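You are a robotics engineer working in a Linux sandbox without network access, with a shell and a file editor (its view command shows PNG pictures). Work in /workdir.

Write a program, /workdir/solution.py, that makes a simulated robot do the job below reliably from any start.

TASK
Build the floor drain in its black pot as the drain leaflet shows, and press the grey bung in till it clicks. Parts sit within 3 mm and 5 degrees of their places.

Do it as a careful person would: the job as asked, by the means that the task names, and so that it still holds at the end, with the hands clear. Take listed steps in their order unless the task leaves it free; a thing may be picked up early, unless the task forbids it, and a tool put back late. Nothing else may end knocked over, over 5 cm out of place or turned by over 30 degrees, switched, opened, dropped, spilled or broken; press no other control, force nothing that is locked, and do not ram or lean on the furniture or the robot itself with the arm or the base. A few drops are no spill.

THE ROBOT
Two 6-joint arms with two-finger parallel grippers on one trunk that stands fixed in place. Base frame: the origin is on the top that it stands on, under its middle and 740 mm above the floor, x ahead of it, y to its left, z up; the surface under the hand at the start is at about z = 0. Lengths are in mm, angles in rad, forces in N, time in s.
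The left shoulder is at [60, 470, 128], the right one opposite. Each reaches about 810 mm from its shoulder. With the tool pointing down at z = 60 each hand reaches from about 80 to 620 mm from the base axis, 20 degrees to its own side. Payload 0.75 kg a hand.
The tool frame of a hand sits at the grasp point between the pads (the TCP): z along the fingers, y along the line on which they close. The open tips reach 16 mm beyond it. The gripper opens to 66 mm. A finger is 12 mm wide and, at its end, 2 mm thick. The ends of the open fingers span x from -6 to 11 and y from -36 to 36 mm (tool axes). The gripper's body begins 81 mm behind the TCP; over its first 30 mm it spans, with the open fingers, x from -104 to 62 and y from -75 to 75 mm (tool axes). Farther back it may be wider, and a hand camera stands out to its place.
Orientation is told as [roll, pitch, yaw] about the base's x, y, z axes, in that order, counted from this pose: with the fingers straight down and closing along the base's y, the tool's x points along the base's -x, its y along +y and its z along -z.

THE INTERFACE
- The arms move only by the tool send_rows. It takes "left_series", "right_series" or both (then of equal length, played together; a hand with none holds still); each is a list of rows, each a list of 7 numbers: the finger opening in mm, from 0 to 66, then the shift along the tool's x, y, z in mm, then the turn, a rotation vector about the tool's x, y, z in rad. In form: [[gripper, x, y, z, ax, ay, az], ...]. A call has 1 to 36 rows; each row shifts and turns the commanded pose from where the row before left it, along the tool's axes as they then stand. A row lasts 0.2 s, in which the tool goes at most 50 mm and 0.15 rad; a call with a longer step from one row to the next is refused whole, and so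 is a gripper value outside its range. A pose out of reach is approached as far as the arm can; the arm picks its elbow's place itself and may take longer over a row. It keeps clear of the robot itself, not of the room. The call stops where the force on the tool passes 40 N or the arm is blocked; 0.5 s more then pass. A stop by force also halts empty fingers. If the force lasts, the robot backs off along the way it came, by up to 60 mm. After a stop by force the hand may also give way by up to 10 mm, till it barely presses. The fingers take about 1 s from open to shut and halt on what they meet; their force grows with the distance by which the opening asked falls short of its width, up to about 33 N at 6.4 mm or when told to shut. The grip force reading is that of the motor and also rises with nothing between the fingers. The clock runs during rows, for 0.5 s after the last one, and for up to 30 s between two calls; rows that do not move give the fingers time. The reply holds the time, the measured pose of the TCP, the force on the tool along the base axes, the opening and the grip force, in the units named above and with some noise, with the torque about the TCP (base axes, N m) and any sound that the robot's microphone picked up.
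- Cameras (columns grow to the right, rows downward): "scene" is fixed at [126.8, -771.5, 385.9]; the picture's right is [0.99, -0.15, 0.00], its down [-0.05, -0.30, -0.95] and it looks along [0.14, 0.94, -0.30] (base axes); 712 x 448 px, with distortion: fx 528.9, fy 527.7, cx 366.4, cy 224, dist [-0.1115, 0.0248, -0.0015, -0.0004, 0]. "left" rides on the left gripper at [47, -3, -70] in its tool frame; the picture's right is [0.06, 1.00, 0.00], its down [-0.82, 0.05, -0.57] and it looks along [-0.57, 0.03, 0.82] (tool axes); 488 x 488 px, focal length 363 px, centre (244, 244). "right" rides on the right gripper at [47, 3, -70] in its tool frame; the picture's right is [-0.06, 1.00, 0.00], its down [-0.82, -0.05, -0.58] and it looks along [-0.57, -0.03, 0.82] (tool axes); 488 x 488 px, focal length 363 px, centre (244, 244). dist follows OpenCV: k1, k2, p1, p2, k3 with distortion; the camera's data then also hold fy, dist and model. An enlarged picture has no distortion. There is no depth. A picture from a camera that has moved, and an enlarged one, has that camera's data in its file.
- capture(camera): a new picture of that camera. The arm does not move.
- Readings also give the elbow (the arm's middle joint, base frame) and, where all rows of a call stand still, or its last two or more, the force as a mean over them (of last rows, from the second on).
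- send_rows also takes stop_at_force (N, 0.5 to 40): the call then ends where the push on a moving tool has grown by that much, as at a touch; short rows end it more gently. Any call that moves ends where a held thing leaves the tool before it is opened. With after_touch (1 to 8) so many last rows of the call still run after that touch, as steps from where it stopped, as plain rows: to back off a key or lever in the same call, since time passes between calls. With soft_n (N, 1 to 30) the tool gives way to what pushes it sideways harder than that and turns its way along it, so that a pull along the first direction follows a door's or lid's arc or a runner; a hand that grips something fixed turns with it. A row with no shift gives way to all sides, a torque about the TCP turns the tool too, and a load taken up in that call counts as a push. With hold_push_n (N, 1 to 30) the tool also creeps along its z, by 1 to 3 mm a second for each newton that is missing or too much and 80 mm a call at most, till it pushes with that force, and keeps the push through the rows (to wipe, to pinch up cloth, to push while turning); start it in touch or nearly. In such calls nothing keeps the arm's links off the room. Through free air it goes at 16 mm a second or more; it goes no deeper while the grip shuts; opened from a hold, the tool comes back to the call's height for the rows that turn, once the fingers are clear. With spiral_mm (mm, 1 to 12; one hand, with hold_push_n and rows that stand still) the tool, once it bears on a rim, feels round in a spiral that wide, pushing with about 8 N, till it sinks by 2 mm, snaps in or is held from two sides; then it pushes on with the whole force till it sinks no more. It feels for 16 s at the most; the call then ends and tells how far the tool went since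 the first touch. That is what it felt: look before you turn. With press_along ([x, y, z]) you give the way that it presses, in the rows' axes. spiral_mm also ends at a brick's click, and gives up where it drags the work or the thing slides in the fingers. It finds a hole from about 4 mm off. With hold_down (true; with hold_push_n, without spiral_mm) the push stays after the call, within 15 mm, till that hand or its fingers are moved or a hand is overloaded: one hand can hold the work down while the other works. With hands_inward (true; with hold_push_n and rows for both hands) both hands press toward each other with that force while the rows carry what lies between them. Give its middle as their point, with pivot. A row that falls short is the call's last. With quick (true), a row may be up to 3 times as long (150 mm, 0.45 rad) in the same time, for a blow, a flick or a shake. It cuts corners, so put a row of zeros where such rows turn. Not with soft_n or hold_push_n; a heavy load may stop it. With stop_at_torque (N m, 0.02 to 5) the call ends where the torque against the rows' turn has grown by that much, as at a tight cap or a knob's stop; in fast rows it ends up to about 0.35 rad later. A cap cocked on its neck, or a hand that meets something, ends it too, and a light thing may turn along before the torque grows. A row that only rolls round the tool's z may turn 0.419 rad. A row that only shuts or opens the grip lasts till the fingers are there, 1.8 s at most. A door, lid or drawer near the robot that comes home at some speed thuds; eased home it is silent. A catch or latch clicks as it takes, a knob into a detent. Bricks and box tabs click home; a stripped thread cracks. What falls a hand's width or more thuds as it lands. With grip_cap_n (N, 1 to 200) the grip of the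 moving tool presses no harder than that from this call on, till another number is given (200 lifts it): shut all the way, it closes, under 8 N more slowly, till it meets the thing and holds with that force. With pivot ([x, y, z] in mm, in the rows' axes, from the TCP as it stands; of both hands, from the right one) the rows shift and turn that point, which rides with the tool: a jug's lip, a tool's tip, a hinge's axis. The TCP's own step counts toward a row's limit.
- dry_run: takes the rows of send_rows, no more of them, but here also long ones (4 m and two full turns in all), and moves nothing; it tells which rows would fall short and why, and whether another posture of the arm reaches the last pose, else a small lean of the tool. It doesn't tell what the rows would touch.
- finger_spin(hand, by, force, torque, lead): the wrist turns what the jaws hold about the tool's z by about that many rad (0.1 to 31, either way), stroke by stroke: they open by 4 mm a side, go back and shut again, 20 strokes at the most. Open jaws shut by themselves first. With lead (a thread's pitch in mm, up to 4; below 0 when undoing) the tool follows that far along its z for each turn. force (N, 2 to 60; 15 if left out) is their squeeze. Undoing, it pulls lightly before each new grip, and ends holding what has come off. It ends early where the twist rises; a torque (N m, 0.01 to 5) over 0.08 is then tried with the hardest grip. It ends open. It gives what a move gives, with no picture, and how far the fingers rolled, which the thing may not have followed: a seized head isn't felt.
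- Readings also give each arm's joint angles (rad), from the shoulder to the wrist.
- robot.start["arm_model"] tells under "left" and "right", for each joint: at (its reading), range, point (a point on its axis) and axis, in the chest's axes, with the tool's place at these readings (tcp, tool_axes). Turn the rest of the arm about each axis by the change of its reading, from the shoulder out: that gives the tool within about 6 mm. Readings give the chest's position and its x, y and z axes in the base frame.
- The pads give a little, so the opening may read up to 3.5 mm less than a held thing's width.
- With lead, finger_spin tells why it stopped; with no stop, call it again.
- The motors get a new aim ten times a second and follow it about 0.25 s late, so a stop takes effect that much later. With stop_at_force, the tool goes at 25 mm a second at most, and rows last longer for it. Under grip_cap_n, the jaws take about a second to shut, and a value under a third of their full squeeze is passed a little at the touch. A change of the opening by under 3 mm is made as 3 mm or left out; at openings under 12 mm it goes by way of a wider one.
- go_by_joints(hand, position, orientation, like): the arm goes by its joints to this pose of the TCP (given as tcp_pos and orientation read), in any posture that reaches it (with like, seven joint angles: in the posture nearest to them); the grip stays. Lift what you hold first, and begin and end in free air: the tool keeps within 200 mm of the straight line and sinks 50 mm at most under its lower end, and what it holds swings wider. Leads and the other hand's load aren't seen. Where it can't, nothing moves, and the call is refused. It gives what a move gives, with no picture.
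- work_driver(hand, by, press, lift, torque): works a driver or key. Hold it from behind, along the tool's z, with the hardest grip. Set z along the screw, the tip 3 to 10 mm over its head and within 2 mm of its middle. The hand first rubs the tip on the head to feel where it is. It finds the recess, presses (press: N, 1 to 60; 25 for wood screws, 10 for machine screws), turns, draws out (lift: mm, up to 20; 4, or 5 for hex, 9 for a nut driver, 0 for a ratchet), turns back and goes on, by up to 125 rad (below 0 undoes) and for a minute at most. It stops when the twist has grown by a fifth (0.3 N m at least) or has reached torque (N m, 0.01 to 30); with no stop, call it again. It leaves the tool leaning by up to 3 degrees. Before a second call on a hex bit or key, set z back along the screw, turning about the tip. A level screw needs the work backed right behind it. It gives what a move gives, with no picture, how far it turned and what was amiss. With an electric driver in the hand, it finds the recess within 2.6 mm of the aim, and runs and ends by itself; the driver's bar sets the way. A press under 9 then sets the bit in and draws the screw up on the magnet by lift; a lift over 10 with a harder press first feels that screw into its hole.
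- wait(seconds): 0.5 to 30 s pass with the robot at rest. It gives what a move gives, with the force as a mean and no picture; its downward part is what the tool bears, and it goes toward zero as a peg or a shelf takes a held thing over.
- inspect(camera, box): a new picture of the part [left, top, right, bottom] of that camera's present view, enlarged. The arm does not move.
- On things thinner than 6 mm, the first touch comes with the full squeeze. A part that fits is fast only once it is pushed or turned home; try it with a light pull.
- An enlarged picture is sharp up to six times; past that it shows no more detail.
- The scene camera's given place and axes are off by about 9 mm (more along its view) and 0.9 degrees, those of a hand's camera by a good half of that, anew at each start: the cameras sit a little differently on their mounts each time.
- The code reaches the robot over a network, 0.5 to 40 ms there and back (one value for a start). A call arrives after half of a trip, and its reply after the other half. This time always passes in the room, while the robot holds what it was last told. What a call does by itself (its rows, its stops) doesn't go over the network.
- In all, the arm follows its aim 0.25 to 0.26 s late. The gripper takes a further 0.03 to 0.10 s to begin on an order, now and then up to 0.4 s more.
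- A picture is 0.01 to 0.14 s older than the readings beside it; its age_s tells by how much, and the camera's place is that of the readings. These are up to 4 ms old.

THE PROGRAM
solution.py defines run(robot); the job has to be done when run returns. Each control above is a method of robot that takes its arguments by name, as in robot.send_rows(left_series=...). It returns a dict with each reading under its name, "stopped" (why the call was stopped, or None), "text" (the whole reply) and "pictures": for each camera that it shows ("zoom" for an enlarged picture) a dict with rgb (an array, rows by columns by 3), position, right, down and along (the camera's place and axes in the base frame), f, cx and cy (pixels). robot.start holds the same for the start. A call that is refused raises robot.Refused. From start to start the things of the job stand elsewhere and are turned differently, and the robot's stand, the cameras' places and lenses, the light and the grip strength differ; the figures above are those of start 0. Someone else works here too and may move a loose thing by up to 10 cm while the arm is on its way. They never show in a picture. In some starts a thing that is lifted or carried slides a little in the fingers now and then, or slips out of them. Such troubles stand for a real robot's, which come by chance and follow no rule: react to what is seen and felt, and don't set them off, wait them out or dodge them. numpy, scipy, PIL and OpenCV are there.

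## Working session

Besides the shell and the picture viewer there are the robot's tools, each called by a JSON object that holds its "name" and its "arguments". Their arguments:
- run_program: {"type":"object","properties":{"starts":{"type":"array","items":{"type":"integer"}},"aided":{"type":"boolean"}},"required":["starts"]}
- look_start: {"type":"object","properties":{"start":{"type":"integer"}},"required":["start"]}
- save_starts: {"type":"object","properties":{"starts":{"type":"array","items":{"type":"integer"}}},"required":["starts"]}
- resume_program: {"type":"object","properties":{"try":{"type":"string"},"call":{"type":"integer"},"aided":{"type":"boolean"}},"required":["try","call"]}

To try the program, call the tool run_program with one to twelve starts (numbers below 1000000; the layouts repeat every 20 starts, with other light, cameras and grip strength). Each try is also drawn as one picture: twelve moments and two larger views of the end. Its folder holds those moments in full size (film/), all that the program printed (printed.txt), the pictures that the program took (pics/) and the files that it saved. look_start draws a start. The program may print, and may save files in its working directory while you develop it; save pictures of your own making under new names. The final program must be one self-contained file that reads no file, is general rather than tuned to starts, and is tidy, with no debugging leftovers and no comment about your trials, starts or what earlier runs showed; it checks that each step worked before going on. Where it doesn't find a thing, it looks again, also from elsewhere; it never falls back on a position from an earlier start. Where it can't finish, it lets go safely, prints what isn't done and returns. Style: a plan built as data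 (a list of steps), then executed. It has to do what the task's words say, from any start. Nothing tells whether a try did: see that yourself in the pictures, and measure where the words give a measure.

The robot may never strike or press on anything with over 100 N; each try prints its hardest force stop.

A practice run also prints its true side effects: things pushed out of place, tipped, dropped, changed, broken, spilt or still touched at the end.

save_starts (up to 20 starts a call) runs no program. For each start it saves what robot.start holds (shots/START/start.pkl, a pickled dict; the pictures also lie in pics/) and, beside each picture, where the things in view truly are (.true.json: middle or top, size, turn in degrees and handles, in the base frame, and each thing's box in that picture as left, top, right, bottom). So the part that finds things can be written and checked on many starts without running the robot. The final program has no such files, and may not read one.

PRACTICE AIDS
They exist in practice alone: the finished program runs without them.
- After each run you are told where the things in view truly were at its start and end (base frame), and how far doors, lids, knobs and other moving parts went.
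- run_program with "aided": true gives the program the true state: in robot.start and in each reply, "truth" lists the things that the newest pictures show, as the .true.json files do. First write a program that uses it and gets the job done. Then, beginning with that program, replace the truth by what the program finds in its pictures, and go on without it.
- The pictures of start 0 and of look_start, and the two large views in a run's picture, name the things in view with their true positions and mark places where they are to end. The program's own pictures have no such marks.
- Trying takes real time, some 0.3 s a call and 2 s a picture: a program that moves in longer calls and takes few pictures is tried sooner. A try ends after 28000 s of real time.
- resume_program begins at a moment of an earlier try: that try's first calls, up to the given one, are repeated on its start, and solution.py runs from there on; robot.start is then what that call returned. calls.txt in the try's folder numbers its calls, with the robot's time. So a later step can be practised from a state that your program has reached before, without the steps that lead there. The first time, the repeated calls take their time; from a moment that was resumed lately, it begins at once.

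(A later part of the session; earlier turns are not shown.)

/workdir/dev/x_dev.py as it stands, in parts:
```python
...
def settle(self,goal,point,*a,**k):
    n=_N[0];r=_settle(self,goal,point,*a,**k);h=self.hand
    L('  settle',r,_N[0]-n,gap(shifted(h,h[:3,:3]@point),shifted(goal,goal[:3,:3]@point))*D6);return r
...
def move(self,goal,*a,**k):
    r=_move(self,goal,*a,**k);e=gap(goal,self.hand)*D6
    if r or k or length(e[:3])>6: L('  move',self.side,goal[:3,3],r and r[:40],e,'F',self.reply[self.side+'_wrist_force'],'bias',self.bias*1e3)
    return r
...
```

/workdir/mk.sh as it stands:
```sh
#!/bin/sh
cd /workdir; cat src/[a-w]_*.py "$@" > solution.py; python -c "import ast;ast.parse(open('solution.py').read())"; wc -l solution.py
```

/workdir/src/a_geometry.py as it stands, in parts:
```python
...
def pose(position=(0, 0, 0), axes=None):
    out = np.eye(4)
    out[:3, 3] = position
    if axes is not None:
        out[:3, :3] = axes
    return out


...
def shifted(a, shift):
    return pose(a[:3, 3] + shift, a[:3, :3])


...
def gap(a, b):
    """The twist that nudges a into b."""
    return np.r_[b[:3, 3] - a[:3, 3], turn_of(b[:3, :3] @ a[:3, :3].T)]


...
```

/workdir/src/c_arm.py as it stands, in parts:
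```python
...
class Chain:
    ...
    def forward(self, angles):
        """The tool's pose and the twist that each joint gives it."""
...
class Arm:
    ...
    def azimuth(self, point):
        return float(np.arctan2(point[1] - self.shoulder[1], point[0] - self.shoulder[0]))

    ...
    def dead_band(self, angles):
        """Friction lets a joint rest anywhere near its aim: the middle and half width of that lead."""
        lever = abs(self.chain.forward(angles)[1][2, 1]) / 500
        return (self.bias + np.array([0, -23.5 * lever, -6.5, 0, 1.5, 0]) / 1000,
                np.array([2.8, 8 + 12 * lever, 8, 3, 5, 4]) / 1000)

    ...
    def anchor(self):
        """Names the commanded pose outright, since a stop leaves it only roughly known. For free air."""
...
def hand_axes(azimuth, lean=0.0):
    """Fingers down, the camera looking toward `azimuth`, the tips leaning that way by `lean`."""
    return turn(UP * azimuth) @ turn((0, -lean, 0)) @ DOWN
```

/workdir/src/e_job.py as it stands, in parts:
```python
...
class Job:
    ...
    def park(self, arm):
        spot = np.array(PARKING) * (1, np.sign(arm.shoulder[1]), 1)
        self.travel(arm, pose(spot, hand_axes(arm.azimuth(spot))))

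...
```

```bash
cd /workdir && grep -v 'joints allow' runs/010_start0/dev.txt | grep -v sight_pot | awk '/STEP cup/{f=1} f' | cut -c1-230 | head -120; ls runs/010_start0 | head -80
```

```text
[62 152s] STEP cup left lean 0.00
[65 158s]   see pick cup 0.89 n246 at [311.2 185.3   9.9] tilt 0.4 moved [-0.  -0.7  1.1 -0.2  0.1  0. ] TRUE c[303.0, 187.0, 33.0] foot10.0 yaw-16.0 tilt0
[68 162s]   see pick cup 0.82 n249 at [310.8 185.4  10.3] tilt 0.1 moved [-0.4  0.1  0.3  0.1  0.4  0. ] TRUE c[303.0, 187.0, 33.0] foot10.0 yaw-16.0 tilt0
[69 164s]   fingers (58,) 58.0 0.2 [-0.2  0.3 -1. ]
[71 166s]   settle True 2 [-0.2  0.6 -0.7 -0.   0.  -0.2]
[72 168s]   move left [312.7 182.4  59.3] None [ 0.2 -0.3  0.2 -0.   0.1  0.2] F [0.5, -0.8, 2.4] bias [-1.   1.8 -1.1  1.   1.5 -0.4]
[72 168s]   settle True 0 [-0.2  0.4 -0.2  0.  -0.1 -0.2]
[73 170s]   fingers (0, 18) 47.1 15.5 [-0.3  0.2 -0.9]
[75 173s]   see look_in_hand cup 0.80 n215 at [309.8 186.   52.6] tilt 0.4 moved [-0.1  0.2 -2.9  0.2 -0.3  0. ] TRUE c[302.0, 188.0, 75.0] foot52.0 yaw-16.0 tilt0
[79 181s]   see look_in_hand cup 0.77 n215 at [316.5  -3.1  31.8] tilt 0.1 moved [-0.1  0.1  0.2  0.   0.   0. ] TRUE c[310.0, -1.0, 54.0] foot31.0 yaw-16.0 tilt0
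[79 181s]   see place pot 0.61 n341 at [316.7  -1.7  10.5] tilt 0.3 moved [-0.1  0.4  0.7  0.2  0.2 -0. ] TRUE c[329.0, 0.0, 40.0] foot10.0 yaw-90.0 tilt0
[92 195s]   settle True 13 [ 0.3  0.   0.6  0.1 -0.  -0.1]
[93 195s]   see look_in_hand cup 0.76 n216 at [316.1  -2.1  20.8] tilt 0.3 moved [ 0.1 -0.2 -0.2 -0.2 -0.1  0. ] TRUE c[309.0, 0.0, 43.0] foot20.0 yaw-21.0 tilt0
[93 195s]   before [-0.3 -0.2  5.1 -0.3 -0.1  0.1]
[94 212s]   after [ 1.4 -2.  -2.   0.   0.   2.1] [0.2, 1.2, 2.4]
[95 214s]   fingers (58,) 57.5 0.1 [-1.3  1.2 -0.2]
[96 216s]   move left [318.9  -5.6 105.9] None [ -2.9   2.2 -11.5   1.5   1.    0.3] F [-1.7, 2.8, -3.0] bias [-0.7  0.4 -3.5  0.4  0.8  1.4]
[97 218s]   fingers (66.0,) 65.5 0.1 [ 0.1 -0.6  0.9]
[101 222s]   see check cup 0.78 n245 at [316.8  -2.8  15.3] tilt 0.4 moved [ 0.1 -1.1 -0.1 -0.3 -0.3 -0. ] TRUE c[310.0, -1.0, 38.0] foot15.0 yaw-23.0 tilt0
[101 222s] STEP collar left lean 0.00
[103 228s]   see pick collar 0.87 n537 at [202.5 254.8   9.4] tilt 0.3 moved [-0.2  0.2  0.3  0.2  0.1 -0. ] TRUE c[194.0, 256.0, 18.0] foot10.0 yaw12.0 tilt0
[106 233s]   see pick collar 0.75 n210 at [202.4 254.6   8.8] tilt 0.7 moved [-0.2 -0.2 -0.6 -0.3 -0.4 -0. ] TRUE c[194.0, 256.0, 18.0] foot10.0 yaw12.0 tilt0
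[107 235s]   fingers (18,) 18.0 0.1 [-0.3  0.1 -0.8]
[109 237s]   settle True 2 [-0.1  0.1 -0.7  0.1  0.2 -0.1]
[110 239s]   move left [248.6 277.5  34.3] None [ 0.6 -0.6 -0.1 -0.1 -0.2  0.1] F [1.7, 0.1, 3.2] bias [-0.   1.2 -0.   0.7 -0.1  0.6]
[110 239s]   settle True 0 [-0.6  0.6  0.1  0.1  0.2 -0.1]
[111 240s]   fingers (0, 200) 3.1 33.2 [-0.6  0.2 -1.3]
[112 243s]   move left [248.5 277.1  78. ] stopped in row 6 (left hand): the held t [ -0.1   0.7 -16.6   0.3   0.1  -0. ] F [0.2, 0.1, 0.7] bias [-0.   1.2 -0.   0.7 -0.1  0.6]
[113 243s]   see look_in_hand collar 0.42 n63 at [201.2 258.   37.1] tilt 1.0 moved [-0.4  3.  -0.4 -1.3 -0.4 -0. ] TRUE c[196.0, 256.0, 18.0] foot10.0 yaw12.0 tilt0
[118 253s]   see look_in_hand collar 0.45 n63 at [311.4  -3.9  82.5] tilt 2.9 moved [-5.5 -0.  -0.8 -2.8  0.5  0. ] TRUE c[196.0, 256.0, 18.0] foot10.0 yaw12.0 tilt0
[118 253s]   see place pot 0.63 n212 at [316.8  -1.3  10.7] tilt 0.1 moved [-0.1  0.7  0.9  0.1  0.1 -0.4] TRUE c[329.0, 0.0, 40.0] foot10.0 yaw-90.0 tilt0
[122 258s]   settle True 4 [ 0.2  0.1 -0.7 -0.  -0.1  0.2]
[123 258s]   see look_in_hand collar 0.45 n69 at [312.3  -5.4  75. ] tilt 2.6 moved [-3.9 -3.4  0.7 -2.4  1.1 -0. ] TRUE c[196.0, 256.0, 18.0] foot10.0 yaw12.0 tilt0
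[123 258s]   before [-4.1 -3.5 20.4 -2.3  1.2 -0.2]
[124 264s]   after [  0.6  -0.3 -17.2  -2.4   0.6  -0.1] [-1.0, 3.1, -1.0]
[125 266s]   fingers (18,) 17.4 0.1 [8.5 5.4 0.5]
[126 268s]   move left [381.7  24.7 105.8] None [-0.4  0.9 -8.9  0.7  0.5  0.1] F [-5.0, 7.9, -2.3] bias [-0.4 -0.5  0.8  0.6 -1.6 -0.7]
[127 270s]   fingers (66.0,) 66.0 0.0 [ 0.4 -0.2  2.5]
[130 273s]   see check collar 0.62 n96 at [318.3  -3.5  40.4] tilt 7.4 moved [  1.5  -2.  -14.3  -3.4   6.6  -0. ] TRUE c[196.0, 256.0, 18.0] foot10.0 yaw12.0 tilt0
[130 273s] STEP frame left lean 0.00
[132 279s]   see pick frame 0.78 n639 at [427.8 198.3   9.2] tilt 0.5 moved [ 0.3 -0.6 -0.5  0.2  0.   0.1] TRUE c[420.0, 200.0, 28.0] foot10.0 yaw-90.0 tilt0
[135 282s]   see pick frame 0.75 n241 at [427.9 197.5   9.2] tilt 0.2 moved [ 0.2 -0.8 -0.  -0.7  0.1 -0. ] TRUE c[420.0, 200.0, 28.0] foot10.0 yaw-90.0 tilt0
[136 285s]   fingers (18,) 17.7 0.1 [-1.5  1.5 -2.3]
[138 287s]   settle True 2 [-0.8 -0.2 -0.3  0.1  0.2  0.1]
[139 289s]   move left [367.4 194.9  47.2] None [ 0.1  0.7  0.5 -0.2 -0.3 -0.2] F [0.3, -0.7, 2.4] bias [-1.1  0.6 -2.   0.9  5.  -1.9]
[139 289s]   settle True 0 [-0.1 -0.6 -0.5  0.2  0.3  0.2]
[140 290s]   fingers (0, 200) 2.6 33.3 [ 0.3  0.4 -0.9]
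[142 293s]   see look_in_hand frame 0.79 n102 at [425.  199.7  49.9] tilt 0.6 moved [ 0.4 -0.2  1.  -0.2 -0.4 -0.1] TRUE c[417.0, 202.0, 67.0] foot47.0 yaw-90.0 tilt1
[146 301s]   see look_in_hand frame 0.72 n102 at [315.9  -2.4  83.9] tilt 0.4 moved [-0.1  0.2 -0.   0.3  0.2  0. ] TRUE c[309.0, 0.0, 101.0] foot81.0 yaw-89.0 tilt1
[146 301s]   see place pot 0.48 n22 at [317.2  -2.7  10.5] tilt 0.0 moved [ 0.3 -0.6  0.7  0.   0.   0. ] TRUE c[329.0, 0.0, 40.0] foot10.0 yaw-90.0 tilt0
[148 303s]   settle True 2 [-0.1 -0.2 -0.3 -0.   0.1 -0. ]
[149 303s]   see look_in_hand frame 0.71 n102 at [315.9  -2.3  73.1] tilt 0.1 moved [-0.  -0.1 -0.  -0.1  0.  -0. ] TRUE c[309.0, 0.0, 90.0] foot71.0 yaw-89.0 tilt1
[149 303s]   before [ 0.1  0.2 17.7 -0.1 -0.   0. ]
[150 322s]   after [-3.7 -3.5  1.2 -2.5 -0.8 -4. ] [0.1, -5.3, 6.0]
[151 323s]   fingers (18,) 17.6 0.0 [ 3.   2.9 -0.4]
[152 325s]   move left [255.4   0.9 106.1] None [ 2.   4.6 -7.6  1.4  0.4  0.1] F [0.4, 0.6, -3.0] bias [-0.1 -7.3 -1.4 -1.6 -3.9  0.2]
[153 327s]   fingers (66.0,) 65.8 0.1 [ 0.9 -0.1  3.3]
[154 328s]   move left [258.3   5.3 123.5] None [ 2.5  5.2 -9.3  1.4  0.6 -0.1] F [-0.8, 0.4, -3.6] bias [-0.1 -7.3 -1.4 -1.6 -3.9  0.2]
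[157 332s]   see check frame 0.50 n530 at [312.5  -4.4  54.8] tilt 0.4 moved [-4.4 -2.4 -0.6 -0.  -0.4 -0.2] TRUE c[305.0, -2.0, 74.0] foot56.0 yaw-94.0 tilt0
[157 332s] STEP tube right lean 0.00
[160 341s]   see pick tube 0.82 n513 at [ 259.6 -136.5   10.1] tilt 0.1 moved [-1.6 -0.5 -0.3 -0.2 -0.3  0. ] TRUE c[255.0, -135.0, 40.0] foot10.0 yaw-90.0 tilt0
[163 344s]   see pick tube 0.84 n501 at [ 259.7 -136.6   10.5] tilt 0.2 moved [ 0.1 -0.   0.3 -0.1  0.1  0. ] TRUE c[255.0, -135.0, 40.0] foot10.0 yaw-90.0 tilt0
[164 346s]   fingers (66,) 66.0 0.1 [-0.1 -0.5 -0.6]
[166 348s]   settle True 2 [-0.3  0.9 -0.7  0.2 -0.1 -0. ]
[167 350s]   move right [ 261.4 -133.6   78. ] None [ 0.6 -0.2 -0.5  0.1  0.   0. ] F [0.5, 0.9, 2.7] bias [-0.3 -1.4  4.2 -0.8 -1.3  3.5]
[167 350s]   settle True 0 [-0.6  0.2  0.5 -0.1 -0.  -0. ]
[168 352s]   fingers (0, 25) 53.6 22.0 [-0.2 -0.5 -1.9]
[170 354s]   see look_in_hand tube 0.78 n428 at [ 259.6 -137.2   55.1] tilt 0.4 moved [ 0.6  0.3 -0.2  0.4  0.2 -0. ] TRUE c[255.0, -136.0, 84.0] foot54.0 yaw-90.0 tilt0
[174 363s]   see look_in_hand tube 0.78 n428 at [312.   -5.1  43.2] tilt 0.2 moved [ 0.  0. -0.  0. -0.  0.] TRUE c[305.0, -3.0, 73.0] foot43.0 yaw-80.0 tilt0
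[174 363s]   see place frame 0.29 n181 at [312.2  -4.8  53.1] tilt 0.3 moved [-0.3 -0.3 -1.7 -0.2  0.1 -0.1] TRUE c[305.0, -2.0, 74.0] foot56.0 yaw-94.0 tilt0
[188 377s]   settle False 14 [-0.4  1.1  1.5  0.1  0.   0.3]
[189 377s]   see look_in_hand tube 0.75 n428 at [312.7  -5.8  34.8] tilt 0.1 moved [ 0.  0. -0.  0. -0. -0.] TRUE c[306.0, -3.0, 64.0] foot35.0 yaw-80.0 tilt0
[189 377s]   before [ 0.4 -1.1  7.5 -0.1 -0.1 -0.3]
[190 390s]   after [ 6.9 -1.3  0.2  2.8 -0.7  0.2] [5.7, 16.7, 9.3]
[191 391s]   fingers (66,) 65.8 0.1 [ 3.2 -4.2  0.2]
[192 393s]   move right [322.7 -10.5 126.9] None [ -0.7  -7.8 -13.1  -2.2   0.9  -0.5] F [-1.2, -0.8, -3.8] bias [-0.  -1.7 -1.3 -1.  -1.6  3.1]
[193 394s]   fingers (66.0,) 66.0 0.0 [0.4 0.7 6.9]
[196 397s]   see check tube 0.84 n498 at [318.3  -8.1  27.8] tilt 0.1 moved [ 5.8 -3.6  0.6 -0.1  0.   0. ] TRUE c[312.0, -6.0, 57.0] foot28.0 yaw-73.0 tilt0
[196 397s] STEP basket right lean 0.00
[198 403s]   see pick basket 0.90 n254 at [ 248.  -261.2    9.4] tilt 0.2 moved [-5.3  3.7  1.6  0.5  0.1  0. ] TRUE c[245.0, -260.0, 19.0] foot10.0 yaw-90.0 tilt0
[201 407s]   see pick basket 0.88 n250 at [ 248.  -261.2   10.1] tilt 0.2 moved [-0.   0.   0.7 -0.   0.  -0. ] TRUE c[245.0, -260.0, 19.0] foot10.0 yaw-90.0 tilt0
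[202 409s]   fingers (19,) 18.8 0.1 [-0.5 -0.5 -1.3]
[207 414s]   settle True 5 [-0.1  0.   0.6 -0.1  0.1  0.2]
[208 416s]   move right [ 250.5 -259.1   33.1] None [ 0.5  0.8 -0.   0.   0.  -0.1] F [0.4, 0.1, 3.2] bias [ 0.2  0.4  0.4 -1.  -3.   2.2]
[208 416s]   settle True 0 [-0.5 -0.8  0.  -0.  -0.   0.1]
[209 418s]   fingers (0, 20) 7.6 24.2 [-0.3 -0.2 -0.4]
[211 420s]   see look_in_hand basket 0.86 n138 at [ 247.7 -260.7   54.6] tilt 0.1 moved [-0.   0.5 -0.1 -0.   0.1  0. ] TRUE c[244.0, -260.0, 63.0] foot54.0 yaw-90.0 tilt0
[215 430s]   see look_in_hand basket 0.87 n138 at [318.3  -7.1 101.4] tilt 0.4 moved [ 0.   0.1 -0.1  0.1 -0.1  0. ] TRUE c[311.0, -5.0, 111.0] foot101.0 yaw-60.0 tilt0
[215 430s]   see place tube 0.76 n262 at [318.5  -8.2  27.8] tilt 0.1 moved [ 0.2 -0.1  0.  -0.1 -0.   0. ] TRUE c[312.0, -6.0, 57.0] foot28.0 yaw-73.0 tilt0
[217 432s]   settle True 2 [-0.2 -0.1 -0.9 -0.2  0.1  0.2]
[218 432s]   see look_in_hand basket 0.86 n138 at [318.3  -8.   90.9] tilt 0.2 moved [-0.  -0.   0.  -0.1  0.1  0. ] TRUE c[311.0, -6.0, 100.0] foot91.0 yaw-60.0 tilt0
[218 432s]   before [ 0.2  0.  23.9  0.1 -0.  -0.2]
[219 451s]   after [-0.4  0.4 -2.2 -0.   0.  -0.6] [-5.2, -8.7, 0.7]
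[220 453s]   fingers (19,) 18.8 0.1 [ 0.  -0.  -0.1]
[222 458s]   fingers (66.0,) 66.0 0.0 [-0.1  0.1 -0. ]
[225 461s]   see check basket 0.81 n196 at [317.8  -7.5  65.8] tilt 0.1 moved [-0.7  0.6 -1.  -0.1  0.   0. ] TRUE c[311.0, -5.0, 76.0] foot67.0 yaw-56.0 tilt0
[225 461s] STEP grate right lean 0.00
[227 465s]   see pick grate 0.80 n885 at [ 419.2 -148.7   18.1] tilt 0.2 moved [-1.8 -1.5  0.2 -0.4  0.1 -0.5] TRUE c[415.0, -145.0, 26.0] foot18.0 yaw-90.0 tilt0
[230 469s]   see pick grate 0.83 n718 at [ 419.4 -148.7   18.2] tilt 0.1 moved [ 0.1 -0.   0.1 -0.  -0.1  0. ] TRUE c[415.0, -145.0, 26.0] foot18.0 yaw-90.0 tilt0
[231 471s]   fingers (62,) 62.0 0.2 [-0.6 -0.1 -0.6]
[233 473s]   settle True 2 [ 0.2 -0.2 -0.2 -0.1  0.1 -0. ]
[234 475s]   move right [ 422.7 -148.8   40.7] None [ 1.4  1.4  0.1  0.  -0.2 -0.1] F [1.8, 0.2, 1.9] bias [ 1.  -3.9 -1.4 -0.8  0.7 -0.7]
[238 479s]   settle True 4 [ 0.1 -0.5 -0.3 -0.   0.   0.1]
[239 480s]   fingers (0, 200) 47.6 33.1 [ 0.1 -0.2  1. ]
[241 483s]   see look_in_hand grate 0.78 n578 at [ 418.7 -148.9   60.2] tilt 0.7 moved [ 0.4  0.4  0.7  0.1  0.  -0. ] TRUE c[414.0, -145.0, 68.0] foot59.0 yaw-90.0 tilt1
[245 492s]   see look_in_hand grate 0.82 n578 at [311.   -4.7 102.3] tilt 0.3 moved [ 0.  -0.  -0.  -0.1 -0.  -0. ] TRUE c[304.0, -2.0, 110.0] foot102.0 yaw1.0 tilt0
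[245 492s]   see place frame 0.00 n0 at [307.8  -1.2  61.4] tilt 0.4 moved [-4.7  3.2  6.5  0.  -0.   0. ] TRUE c[310.0, -5.0, 74.0] foot56.0 yaw-92.0 tilt0
[254 501s]   settle True 9 [ 0.2  0.2  0.9  0.1  0.2 -0.1]
[255 501s]   see look_in_hand grate 0.85 n579 at [311.8  -4.6  93.1] tilt 0.2 moved [-0. -0.  0. -0.  0.  0.] TRUE c[305.0, -2.0, 101.0] foot92.0 yaw1.0 tilt0
[255 501s]   before [-0.2 -0.2  6.3 -0.1 -0.2  0.1]
[256 518s]   after [-1.4  1.   0.3  0.8  2.2  0.4] [0.9, 0.2, 14.6]
[257 521s]   fingers (62,) 61.6 0.0 [-0.7  0.4 -0. ]
[258 522s]   move right [311.3  -0.5 126.9] None [-1.4  0.9 -7.1 -0.1  0.   0.1] F [-5.1, -9.7, -3.1] bias [ 0.4 -8.6 -3.6 -0.8 -1.2  0.1]
[259 524s]   fingers (66.0,) 65.6 0.0 [-0.1  0.   0. ]
[260 526s]   move right [309.8   0.4 134.7] None [ -1.    0.5 -10.7  -0.4   0.2   0.1] F [-5.2, -10.0, -2.2] bias [ 0.4 -8.6 -3.6 -0.8 -1.2  0.1]
[263 529s]   see check grate 0.79 n870 at [311.4  -4.1  89.9] tilt 2.1 moved [-1.1  0.4  3.3 -0.2  2.1  1.2] TRUE c[305.0, -2.0, 98.0] foot88.0 yaw2.0 tilt2
[263 529s] STEP bung right lean 0.00
[266 537s]   see pick bung 0.70 n289 at [ 319.7 -265.1    9.5] tilt 0.7 moved [-2.4 -3.   9.3  0.2  1.3  0. ] TRUE c[317.0, -263.0, 25.0] foot10.0 yaw27.0 tilt0
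[269 540s]   see pick bung 0.68 n285 at [ 319.7 -265.6   10.9] tilt 0.2 moved [-0.  -0.5  1.4 -0.5 -0.7  0. ] TRUE c[317.0, -263.0, 25.0] foot10.0 yaw27.0 tilt0
[270 543s]   fingers (32,) 31.6 0.1 [-0.3 -0.2 -0.9]
calls.txt
dev.txt
film
film.png
o_041_confirm_grate.jpg
o_043_confirm_tube.jpg
o_045_confirm_cup.jpg
o_047_confirm_basket.jpg
o_051_confirm_collar.jpg
o_055_confirm_frame.jpg
o_062_confirm_bung.jpg
o_065_pick_cup.jpg
o_068_pick_cup.jpg
o_075_look_in_hand_cup.jpg
o_079_look_in_hand_cup.jpg
o_079_place_pot.jpg
o_093_look_in_hand_cup.jpg
o_101_check_cup.jpg
o_103_pick_collar.jpg
o_106_pick_collar.jpg
o_113_look_in_hand_collar.jpg
o_118_look_in_hand_collar.jpg
o_118_place_pot.jpg
o_123_look_in_hand_collar.jpg
o_130_check_collar.jpg
o_132_pick_frame.jpg
o_135_pick_frame.jpg
o_142_look_in_hand_frame.jpg
o_146_look_in_hand_frame.jpg
o_146_place_pot.jpg
o_149_look_in_hand_frame.jpg
o_157_check_frame.jpg
o_160_pick_tube.jpg
o_163_pick_tube.jpg
o_170_look_in_hand_tube.jpg
o_174_look_in_hand_tube.jpg
o_174_place_frame.jpg
o_189_look_in_hand_tube.jpg
o_196_check_tube.jpg
o_198_pick_basket.jpg
o_201_pick_basket.jpg
o_211_look_in_hand_basket.jpg
o_215_look_in_hand_basket.jpg
o_215_place_tube.jpg
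o_218_look_in_hand_basket.jpg
o_225_check_basket.jpg
o_227_pick_grate.jpg
o_230_pick_grate.jpg
o_241_look_in_hand_grate.jpg
o_245_look_in_hand_grate.jpg
o_245_place_frame.jpg
o_255_look_in_hand_grate.jpg
o_263_check_grate.jpg
o_266_pick_bung.jpg
o_269_pick_bung.jpg
o_276_look_in_hand_bung.jpg
o_280_look_in_hand_bung.jpg
o_280_place_grate.jpg
o_295_look_in_hand_bung.jpg
o_303_check_bung.jpg
pics
printed.txt
shots.pkl
solution.py
```

```bash
cd /workdir && cat dev/sheet.py; cat dev/util.py | head -40; sed -n 108,114p runs/010_start0/calls.txt | cut -c1-400; ls runs/010_start0/pics | sed -n 1,400p | tr '\n' ' ' | cut -c1-1500; grep -n '\[11[0-3] ' runs/010_start0/dev.txt | cut -c1-500
```

```text
import pickle,sys,numpy as np
from PIL import Image
def sheet(ims,out,cols=3,scale=1.0,gamma=1.0):
    ims=[Image.fromarray((255*(np.asarray(i)/255.)**gamma).astype(np.uint8)) for i in ims]
    w=max(i.width for i in ims);h=max(i.height for i in ims)
    W=Image.new('RGB',(w*cols,h*((len(ims)+cols-1)//cols)))
    for k,i in enumerate(ims): W.paste(i,((k%cols)*w,(k//cols)*h))
    if scale!=1: W=W.resize((int(W.width*scale),int(W.height*scale)),Image.LANCZOS)
    W.save(out)
import sys,pickle,glob,json,time,os
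import numpy as np,cv2
np.set_printoptions(linewidth=200,suppress=True,precision=2)
sys.path.insert(0,'/workdir/dev')
from sheet import sheet
for _f in sorted(glob.glob('/workdir/src/[a-w]_*.py')): exec(compile(open(_f).read(),_f,'exec'))
def campose(p):
    u,_,v=np.linalg.svd(np.array([p['right'],p['down'],p['along']]).T);return pose(p['position'],u@v)
def toolpose(r,h): return pose(r[h+'_tcp_pos'],Rotation.from_euler('xyz',r[h+'_orientation']).as_matrix()@DOWN)
def overlay(v,items,scale=2,gamma=.6,cover=()):
    im=cv2.resize((255*(v.rgb/255.)**gamma*(0.6+0.4*v.free[...,None])).astype(np.uint8),None,fx=scale,fy=scale,interpolation=cv2.INTER_CUBIC)
    cols=[(255,0,0),(0,255,255),(255,255,0),(255,0,255),(0,255,0),(0,80,255),(255,128,0),(255,255,255)]
    for k,(sh,pl) in enumerate(items):
        P,_=v.edges(sh,pl,[o for j,o in enumerate(items) if j!=k]+list(cover))
        for q in v.project(apply(pl,P)): cv2.circle(im,tuple(int(a) for a in ((q+.5)*scale-.5)*16),14,cols[k%8],-1,cv2.LINE_AA,4)
    return im
NAMES={'drain pot':'pot','trap cup':'cup','rubber collar':'collar','square frame':'frame','dip tube':'tube','hair basket':'basket','steel grate':'grate','hose bung':'bung'}
def truth_places(things):
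    out={}
    for t in things:
        if t['name'] in NAMES:
            n=NAMES[t['name']];c=np.array(t['centre'],float);c[2]=t['foot_top_z'][0] if t['tilt']==0 else c[2]-SHAPES[n].height/2
            a=np.radians(t['yaw']+90)
            if n=='pot': c[:2]-=19*np.array([np.cos(a),np.sin(a)])
            out[n]=pose(c)@spin(a)
    return out
108 235.9 s send_rows
109 236.9 s send_rows
110 238.9 s send_rows
111 240.4 s send_rows
112 242.6 s send_rows
113 242.6 s capture
114 245.1 s send_rows
000_left.json 000_left.png 000_right.json 000_right.png 000_scene.json 000_scene.png 008_right.json 008_right.png 011_right.json 011_right.png 013_right.json 013_right.png 016_right.json 016_right.png 018_right.json 018_right.png 021_right.json 021_right.png 023_right.json 023_right.png 026_right.json 026_right.png 030_left.json 030_left.png 033_left.json 033_left.png 035_left.json 035_left.png 038_left.json 038_left.png 040_left.json 040_left.png 043_left.json 043_left.png 045_left.json 045_left.png 048_left.json 048_left.png 051_left.json 051_left.png 054_left.json 054_left.png 056_left.json 056_left.png 059_left.json 059_left.png 062_left.json 062_left.png 065_left.json 065_left.png 068_left.json 068_left.png 070_left.json 070_left.png 073_left.json 073_left.png 075_left.json 075_left.png 079_right.json 079_right.png 082_right.json 082_right.png 085_left.json 085_left.png 089_left.json 089_left.png 097_left.json 097_left.png 102_left.json 102_left.png 117_left.json 117_left.png 126_left.json 126_left.png 129_left.json 129_left.png 132_left.json 132_left.png 140_left.json 140_left.png 146_left.json 146_left.png 151_left.json 151_left.png 159_left.json 159_left.png 161_left.json 161_left.png 165_left.json 165_left.png 172_left.json 172_left.png 177_left.json 177_left.png 180_left.json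 180_left.png 189_left.json 189_left.png 193_right.json 193_right.png 196_right.json 196_right.png 203_right.json 203_right.png 208_right.json 208_right.png 223_right.json 223_right.png 231_righ
116:[110 239s]   text left joints allow a turn about the tool's z of: [2.793, -3.142] {"left joints allow a turn about the tool's z of": [2.793, -3.142]}
117:[110 239s]   move left [248.6 277.5  34.3] None [ 0.6 -0.6 -0.1 -0.1 -0.2  0.1] F [1.7, 0.1, 3.2] bias [-0.   1.2 -0.   0.7 -0.1  0.6]
118:[110 239s]   settle True 0 [-0.6  0.6  0.1  0.1  0.2 -0.1]
119:[111 240s]   text left joints allow a turn about the tool's z of: [2.793, -3.142] {"left joints allow a turn about the tool's z of": [2.793, -3.142]}
120:[111 240s]   fingers (0, 200) 3.1 33.2 [-0.6  0.2 -1.3]
121:[112 243s]   text left joints allow a turn about the tool's z of: [2.793, -3.142] | stopped in row 6 (left hand): the held thing left the tool; the commanded pose is now the measured one {"left joints allow a turn about the tool's z of": [2.793, -3.142]}
122:[112 243s]   move left [248.5 277.1  78. ] stopped in row 6 (left hand): the held t [ -0.1   0.7 -16.6   0.3   0.1  -0. ] F [0.2, 0.1, 0.7] bias [-0.   1.2 -0.   0.7 -0.1  0.6]
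123:[113 243s]   see look_in_hand collar 0.42 n63 at [201.2 258.   37.1] tilt 1.0 moved [-0.4  3.  -0.4 -1.3 -0.4 -0. ] TRUE c[196.0, 256.0, 18.0] foot10.0 yaw12.0 tilt0
```

```bash
cd /workdir && python - <<'E'
import cv2,numpy as np
d='runs/010_start0/'
ims=[cv2.imread(d+n) for n in ['o_106_pick_collar.jpg','o_113_look_in_hand_collar.jpg','o_142_look_in_hand_frame.jpg','o_146_place_pot.jpg']]
cv2.imwrite('v/a.jpg',np.vstack([np.hstack(ims[:2]),np.hstack(ims[2:])]))
E
```

```text
(no output)
```

View /workdir/v/a.jpg

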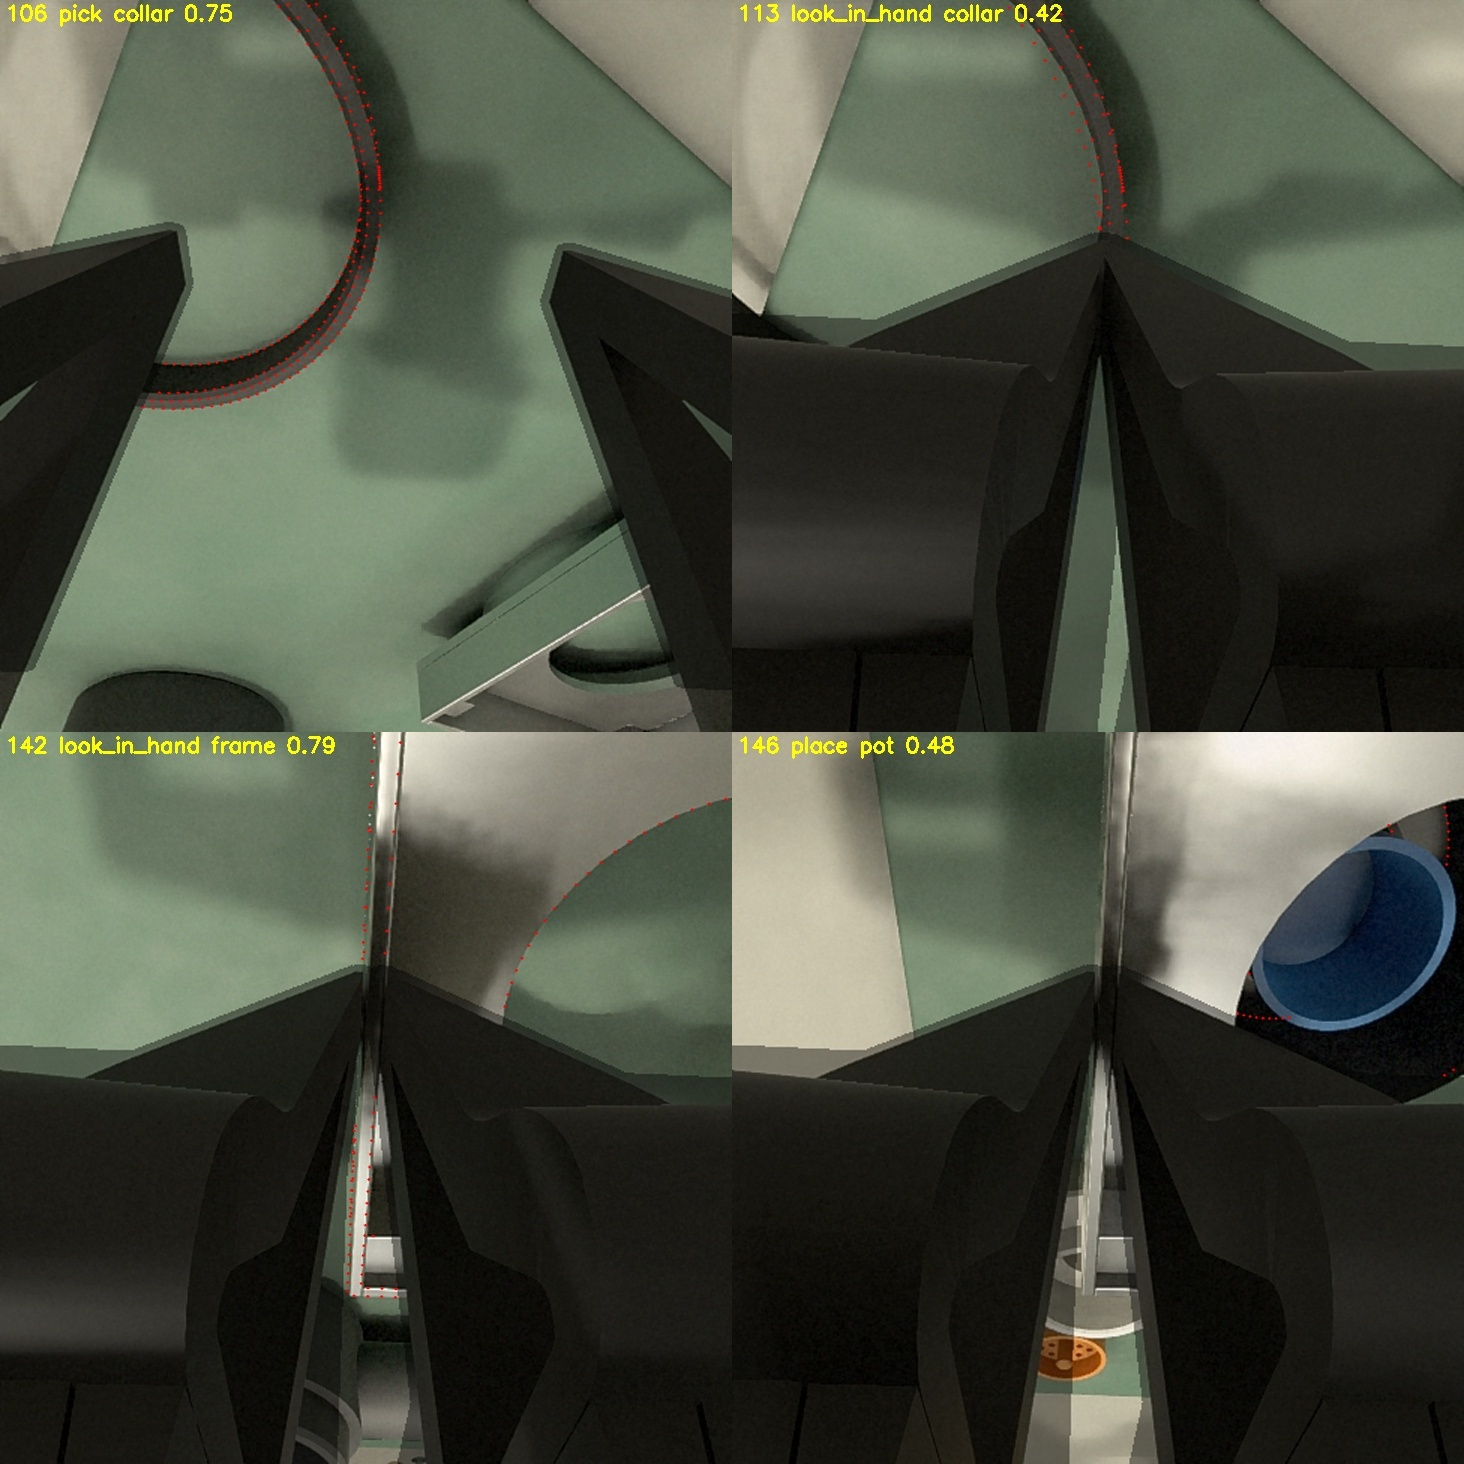

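```bash
cd /workdir && grep -v 'joints allow a turn about the tool.s z of: [^|]*$' runs/010_start0/dev.txt | awk '/STEP bung/{f=1} f' | cut -c1-330 | tail -22; cat > dev/x_exp1.py <<'E'


import time
np.set_printoptions(linewidth=200,suppress=True,precision=1)
def run(robot):
    job=Job(robot)
    for a in job.arms: job.park(a)
    arm=job.arms[0]
    D6=np.array([1,1,1,57.3,57.3,57.3])
    s0=arm.send
    def send(aims,rest=0,**o):
        b=arm.angles;r=s0(aims,rest,**o)
        if V[0]: print('   lead',(arm.aim-b-arm.dead_band(b)[0])*1e3,'moved',(arm.angles-b)*1e3,'miss',gap(arm.hand,G[0])*D6)
        return r
    V=[0];G=[None];arm.send=send
    for p in [(310,0,130),(210,0,125),(300,60,125)]:
        p=np.array(p,float);g=pose(p,hand_axes(arm.azimuth(p)+0.3));G[0]=g
        V[0]=0;arm.move(shifted(g,(0,100,40)));arm.anchor();arm.move(shifted(g,(0,0,40)));arm.move(shifted(g,(0,0,12)),18)
        print('goal',p,'band',arm.dead_band(arm.angles)[1]*1e3,'miss',gap(arm.hand,g)*D6)
        V[0]=1
        print(' move');arm.move(g,4)
        print(' rest');arm.send([],rest=3);arm.send([],rest=10)
        print(' settle',arm.settle(g,np.array([0,0,30.])))
        print(' centre');arm.send([arm.angles+arm.dead_band(arm.angles)[0]],rest=1);arm.send([],rest=10)
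        print(' shoulder')
        for k in range(3):
            m,b=arm.dead_band(arm.angles);a=arm.aim.copy();a[1]=arm.angles[1]+m[1]+b[1]+0.006;arm.send([a],rest=1)
        print(arm.chain.forward(arm.angles)[1][:3,1])
E
./mk.sh dev/x_exp1.py
```

```text
[263 529s] STEP bung right lean 0.00
[266 537s]   see pick bung 0.70 n289 at [ 319.7 -265.1    9.5] tilt 0.7 moved [-2.4 -3.   9.3  0.2  1.3  0. ] TRUE c[317.0, -263.0, 25.0] foot10.0 yaw27.0 tilt0
[269 540s]   see pick bung 0.68 n285 at [ 319.7 -265.6   10.9] tilt 0.2 moved [-0.  -0.5  1.4 -0.5 -0.7  0. ] TRUE c[317.0, -263.0, 25.0] foot10.0 yaw27.0 tilt0
[270 543s]   fingers (32,) 31.6 0.1 [-0.3 -0.2 -0.9]
[272 544s]   settle True 2 [ 0.  -0.5 -0.1  0.   0.1  0.1]
[273 547s]   move right [ 322.1 -263.4   42.9] None [-0.3  0.2 -0.  -0.1 -0.1 -0.1] F [1.1, 1.6, 3.1] bias [ 2.2 -1.1 -0.9 -0.2  1.3  2.1]
[273 547s]   settle True 0 [ 0.2 -0.2  0.   0.1  0.1  0.1]
[274 548s]   fingers (0, 200) 14.5 33.2 [-0.2 -0.2 -0.2]
[276 551s]   see look_in_hand bung 0.62 n173 at [ 318.9 -265.4   56.4] tilt 0.2 moved [-0.1  0.2 -0.2 -0.1  0.1  0. ] TRUE c[316.0, -263.0, 70.0] foot55.0 yaw27.0 tilt0
[280 560s]   see look_in_hand bung 0.61 n176 at [311.7  -3.  119.9] tilt 0.3 moved [ 0.  -0.  -0.  -0.1 -0.3 -0. ] TRUE c[305.0, -1.0, 134.0] foot119.0 yaw58.0 tilt0
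[280 560s]   see place grate 0.83 n424 at [311.4  -4.1  90.2] tilt 2.1 moved [ 0.  -0.   0.3  0.1 -0.   0. ] TRUE c[305.0, -2.0, 98.0] foot88.0 yaw2.0 tilt2
[294 574s]   settle False 14 [ 0.2  1.  -1.   0.3 -0.2  0. ]
[295 574s]   see look_in_hand bung 0.63 n176 at [311.1  -5.1 110.7] tilt 0.0 moved [ 0.1  0.1  0.1  0.2 -0.2  0. ] TRUE c[305.0, -3.0, 125.0] foot110.0 yaw58.0 tilt0
[295 574s]   before [-0.1 -0.9 14.1 -0.1 -0.  -0. ]
[296 592s]   text right joints allow a turn about the tool's z of: [3.142, -2.793] | the right tool went since the first touch: [-0.6, -0.4, -4.4] {"right joints allow a turn about the tool's z of": [3.142, -2.793], 'the right tool went since the first touch': [-0.6, -0.4, -4.4]}
[296 592s]   after [-0.1  0.6  2.4  2.6 -1.6 -1. ] [7.3, 11.9, 12.6]
[297 595s]   fingers (32,) 31.5 0.1 [-0.1 -0.1 -0.1]
[298 596s]   move right [312.   -2.3 142. ] None [-4.8 -3.8 -8.5 -1.4  1.2  0.5] F [-4.5, -8.7, -2.9] bias [ 0.6  1.7 -6.5 -0.   3.1  2.1]
[299 598s]   fingers (66.0,) 65.5 0.1 [ 0.   0.  -0.3]
[300 600s]   move right [307.1  -6.1 158.3] None [ -4.4  -3.  -15.7  -2.3   1.4   0.5] F [-5.7, -10.3, -2.5] bias [ 0.6  1.7 -6.5 -0.   3.1  2.1]
[303 602s]   see check bung 0.73 n287 at [311.3  -3.9 100. ] tilt 2.8 moved [-0.7  0.2  3.8  2.5 -1.3 -0. ] TRUE c[304.0, -2.0, 114.0] foot98.0 yaw58.0 tilt3
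[304 608s] real 1050 s
1049 solution.py
```

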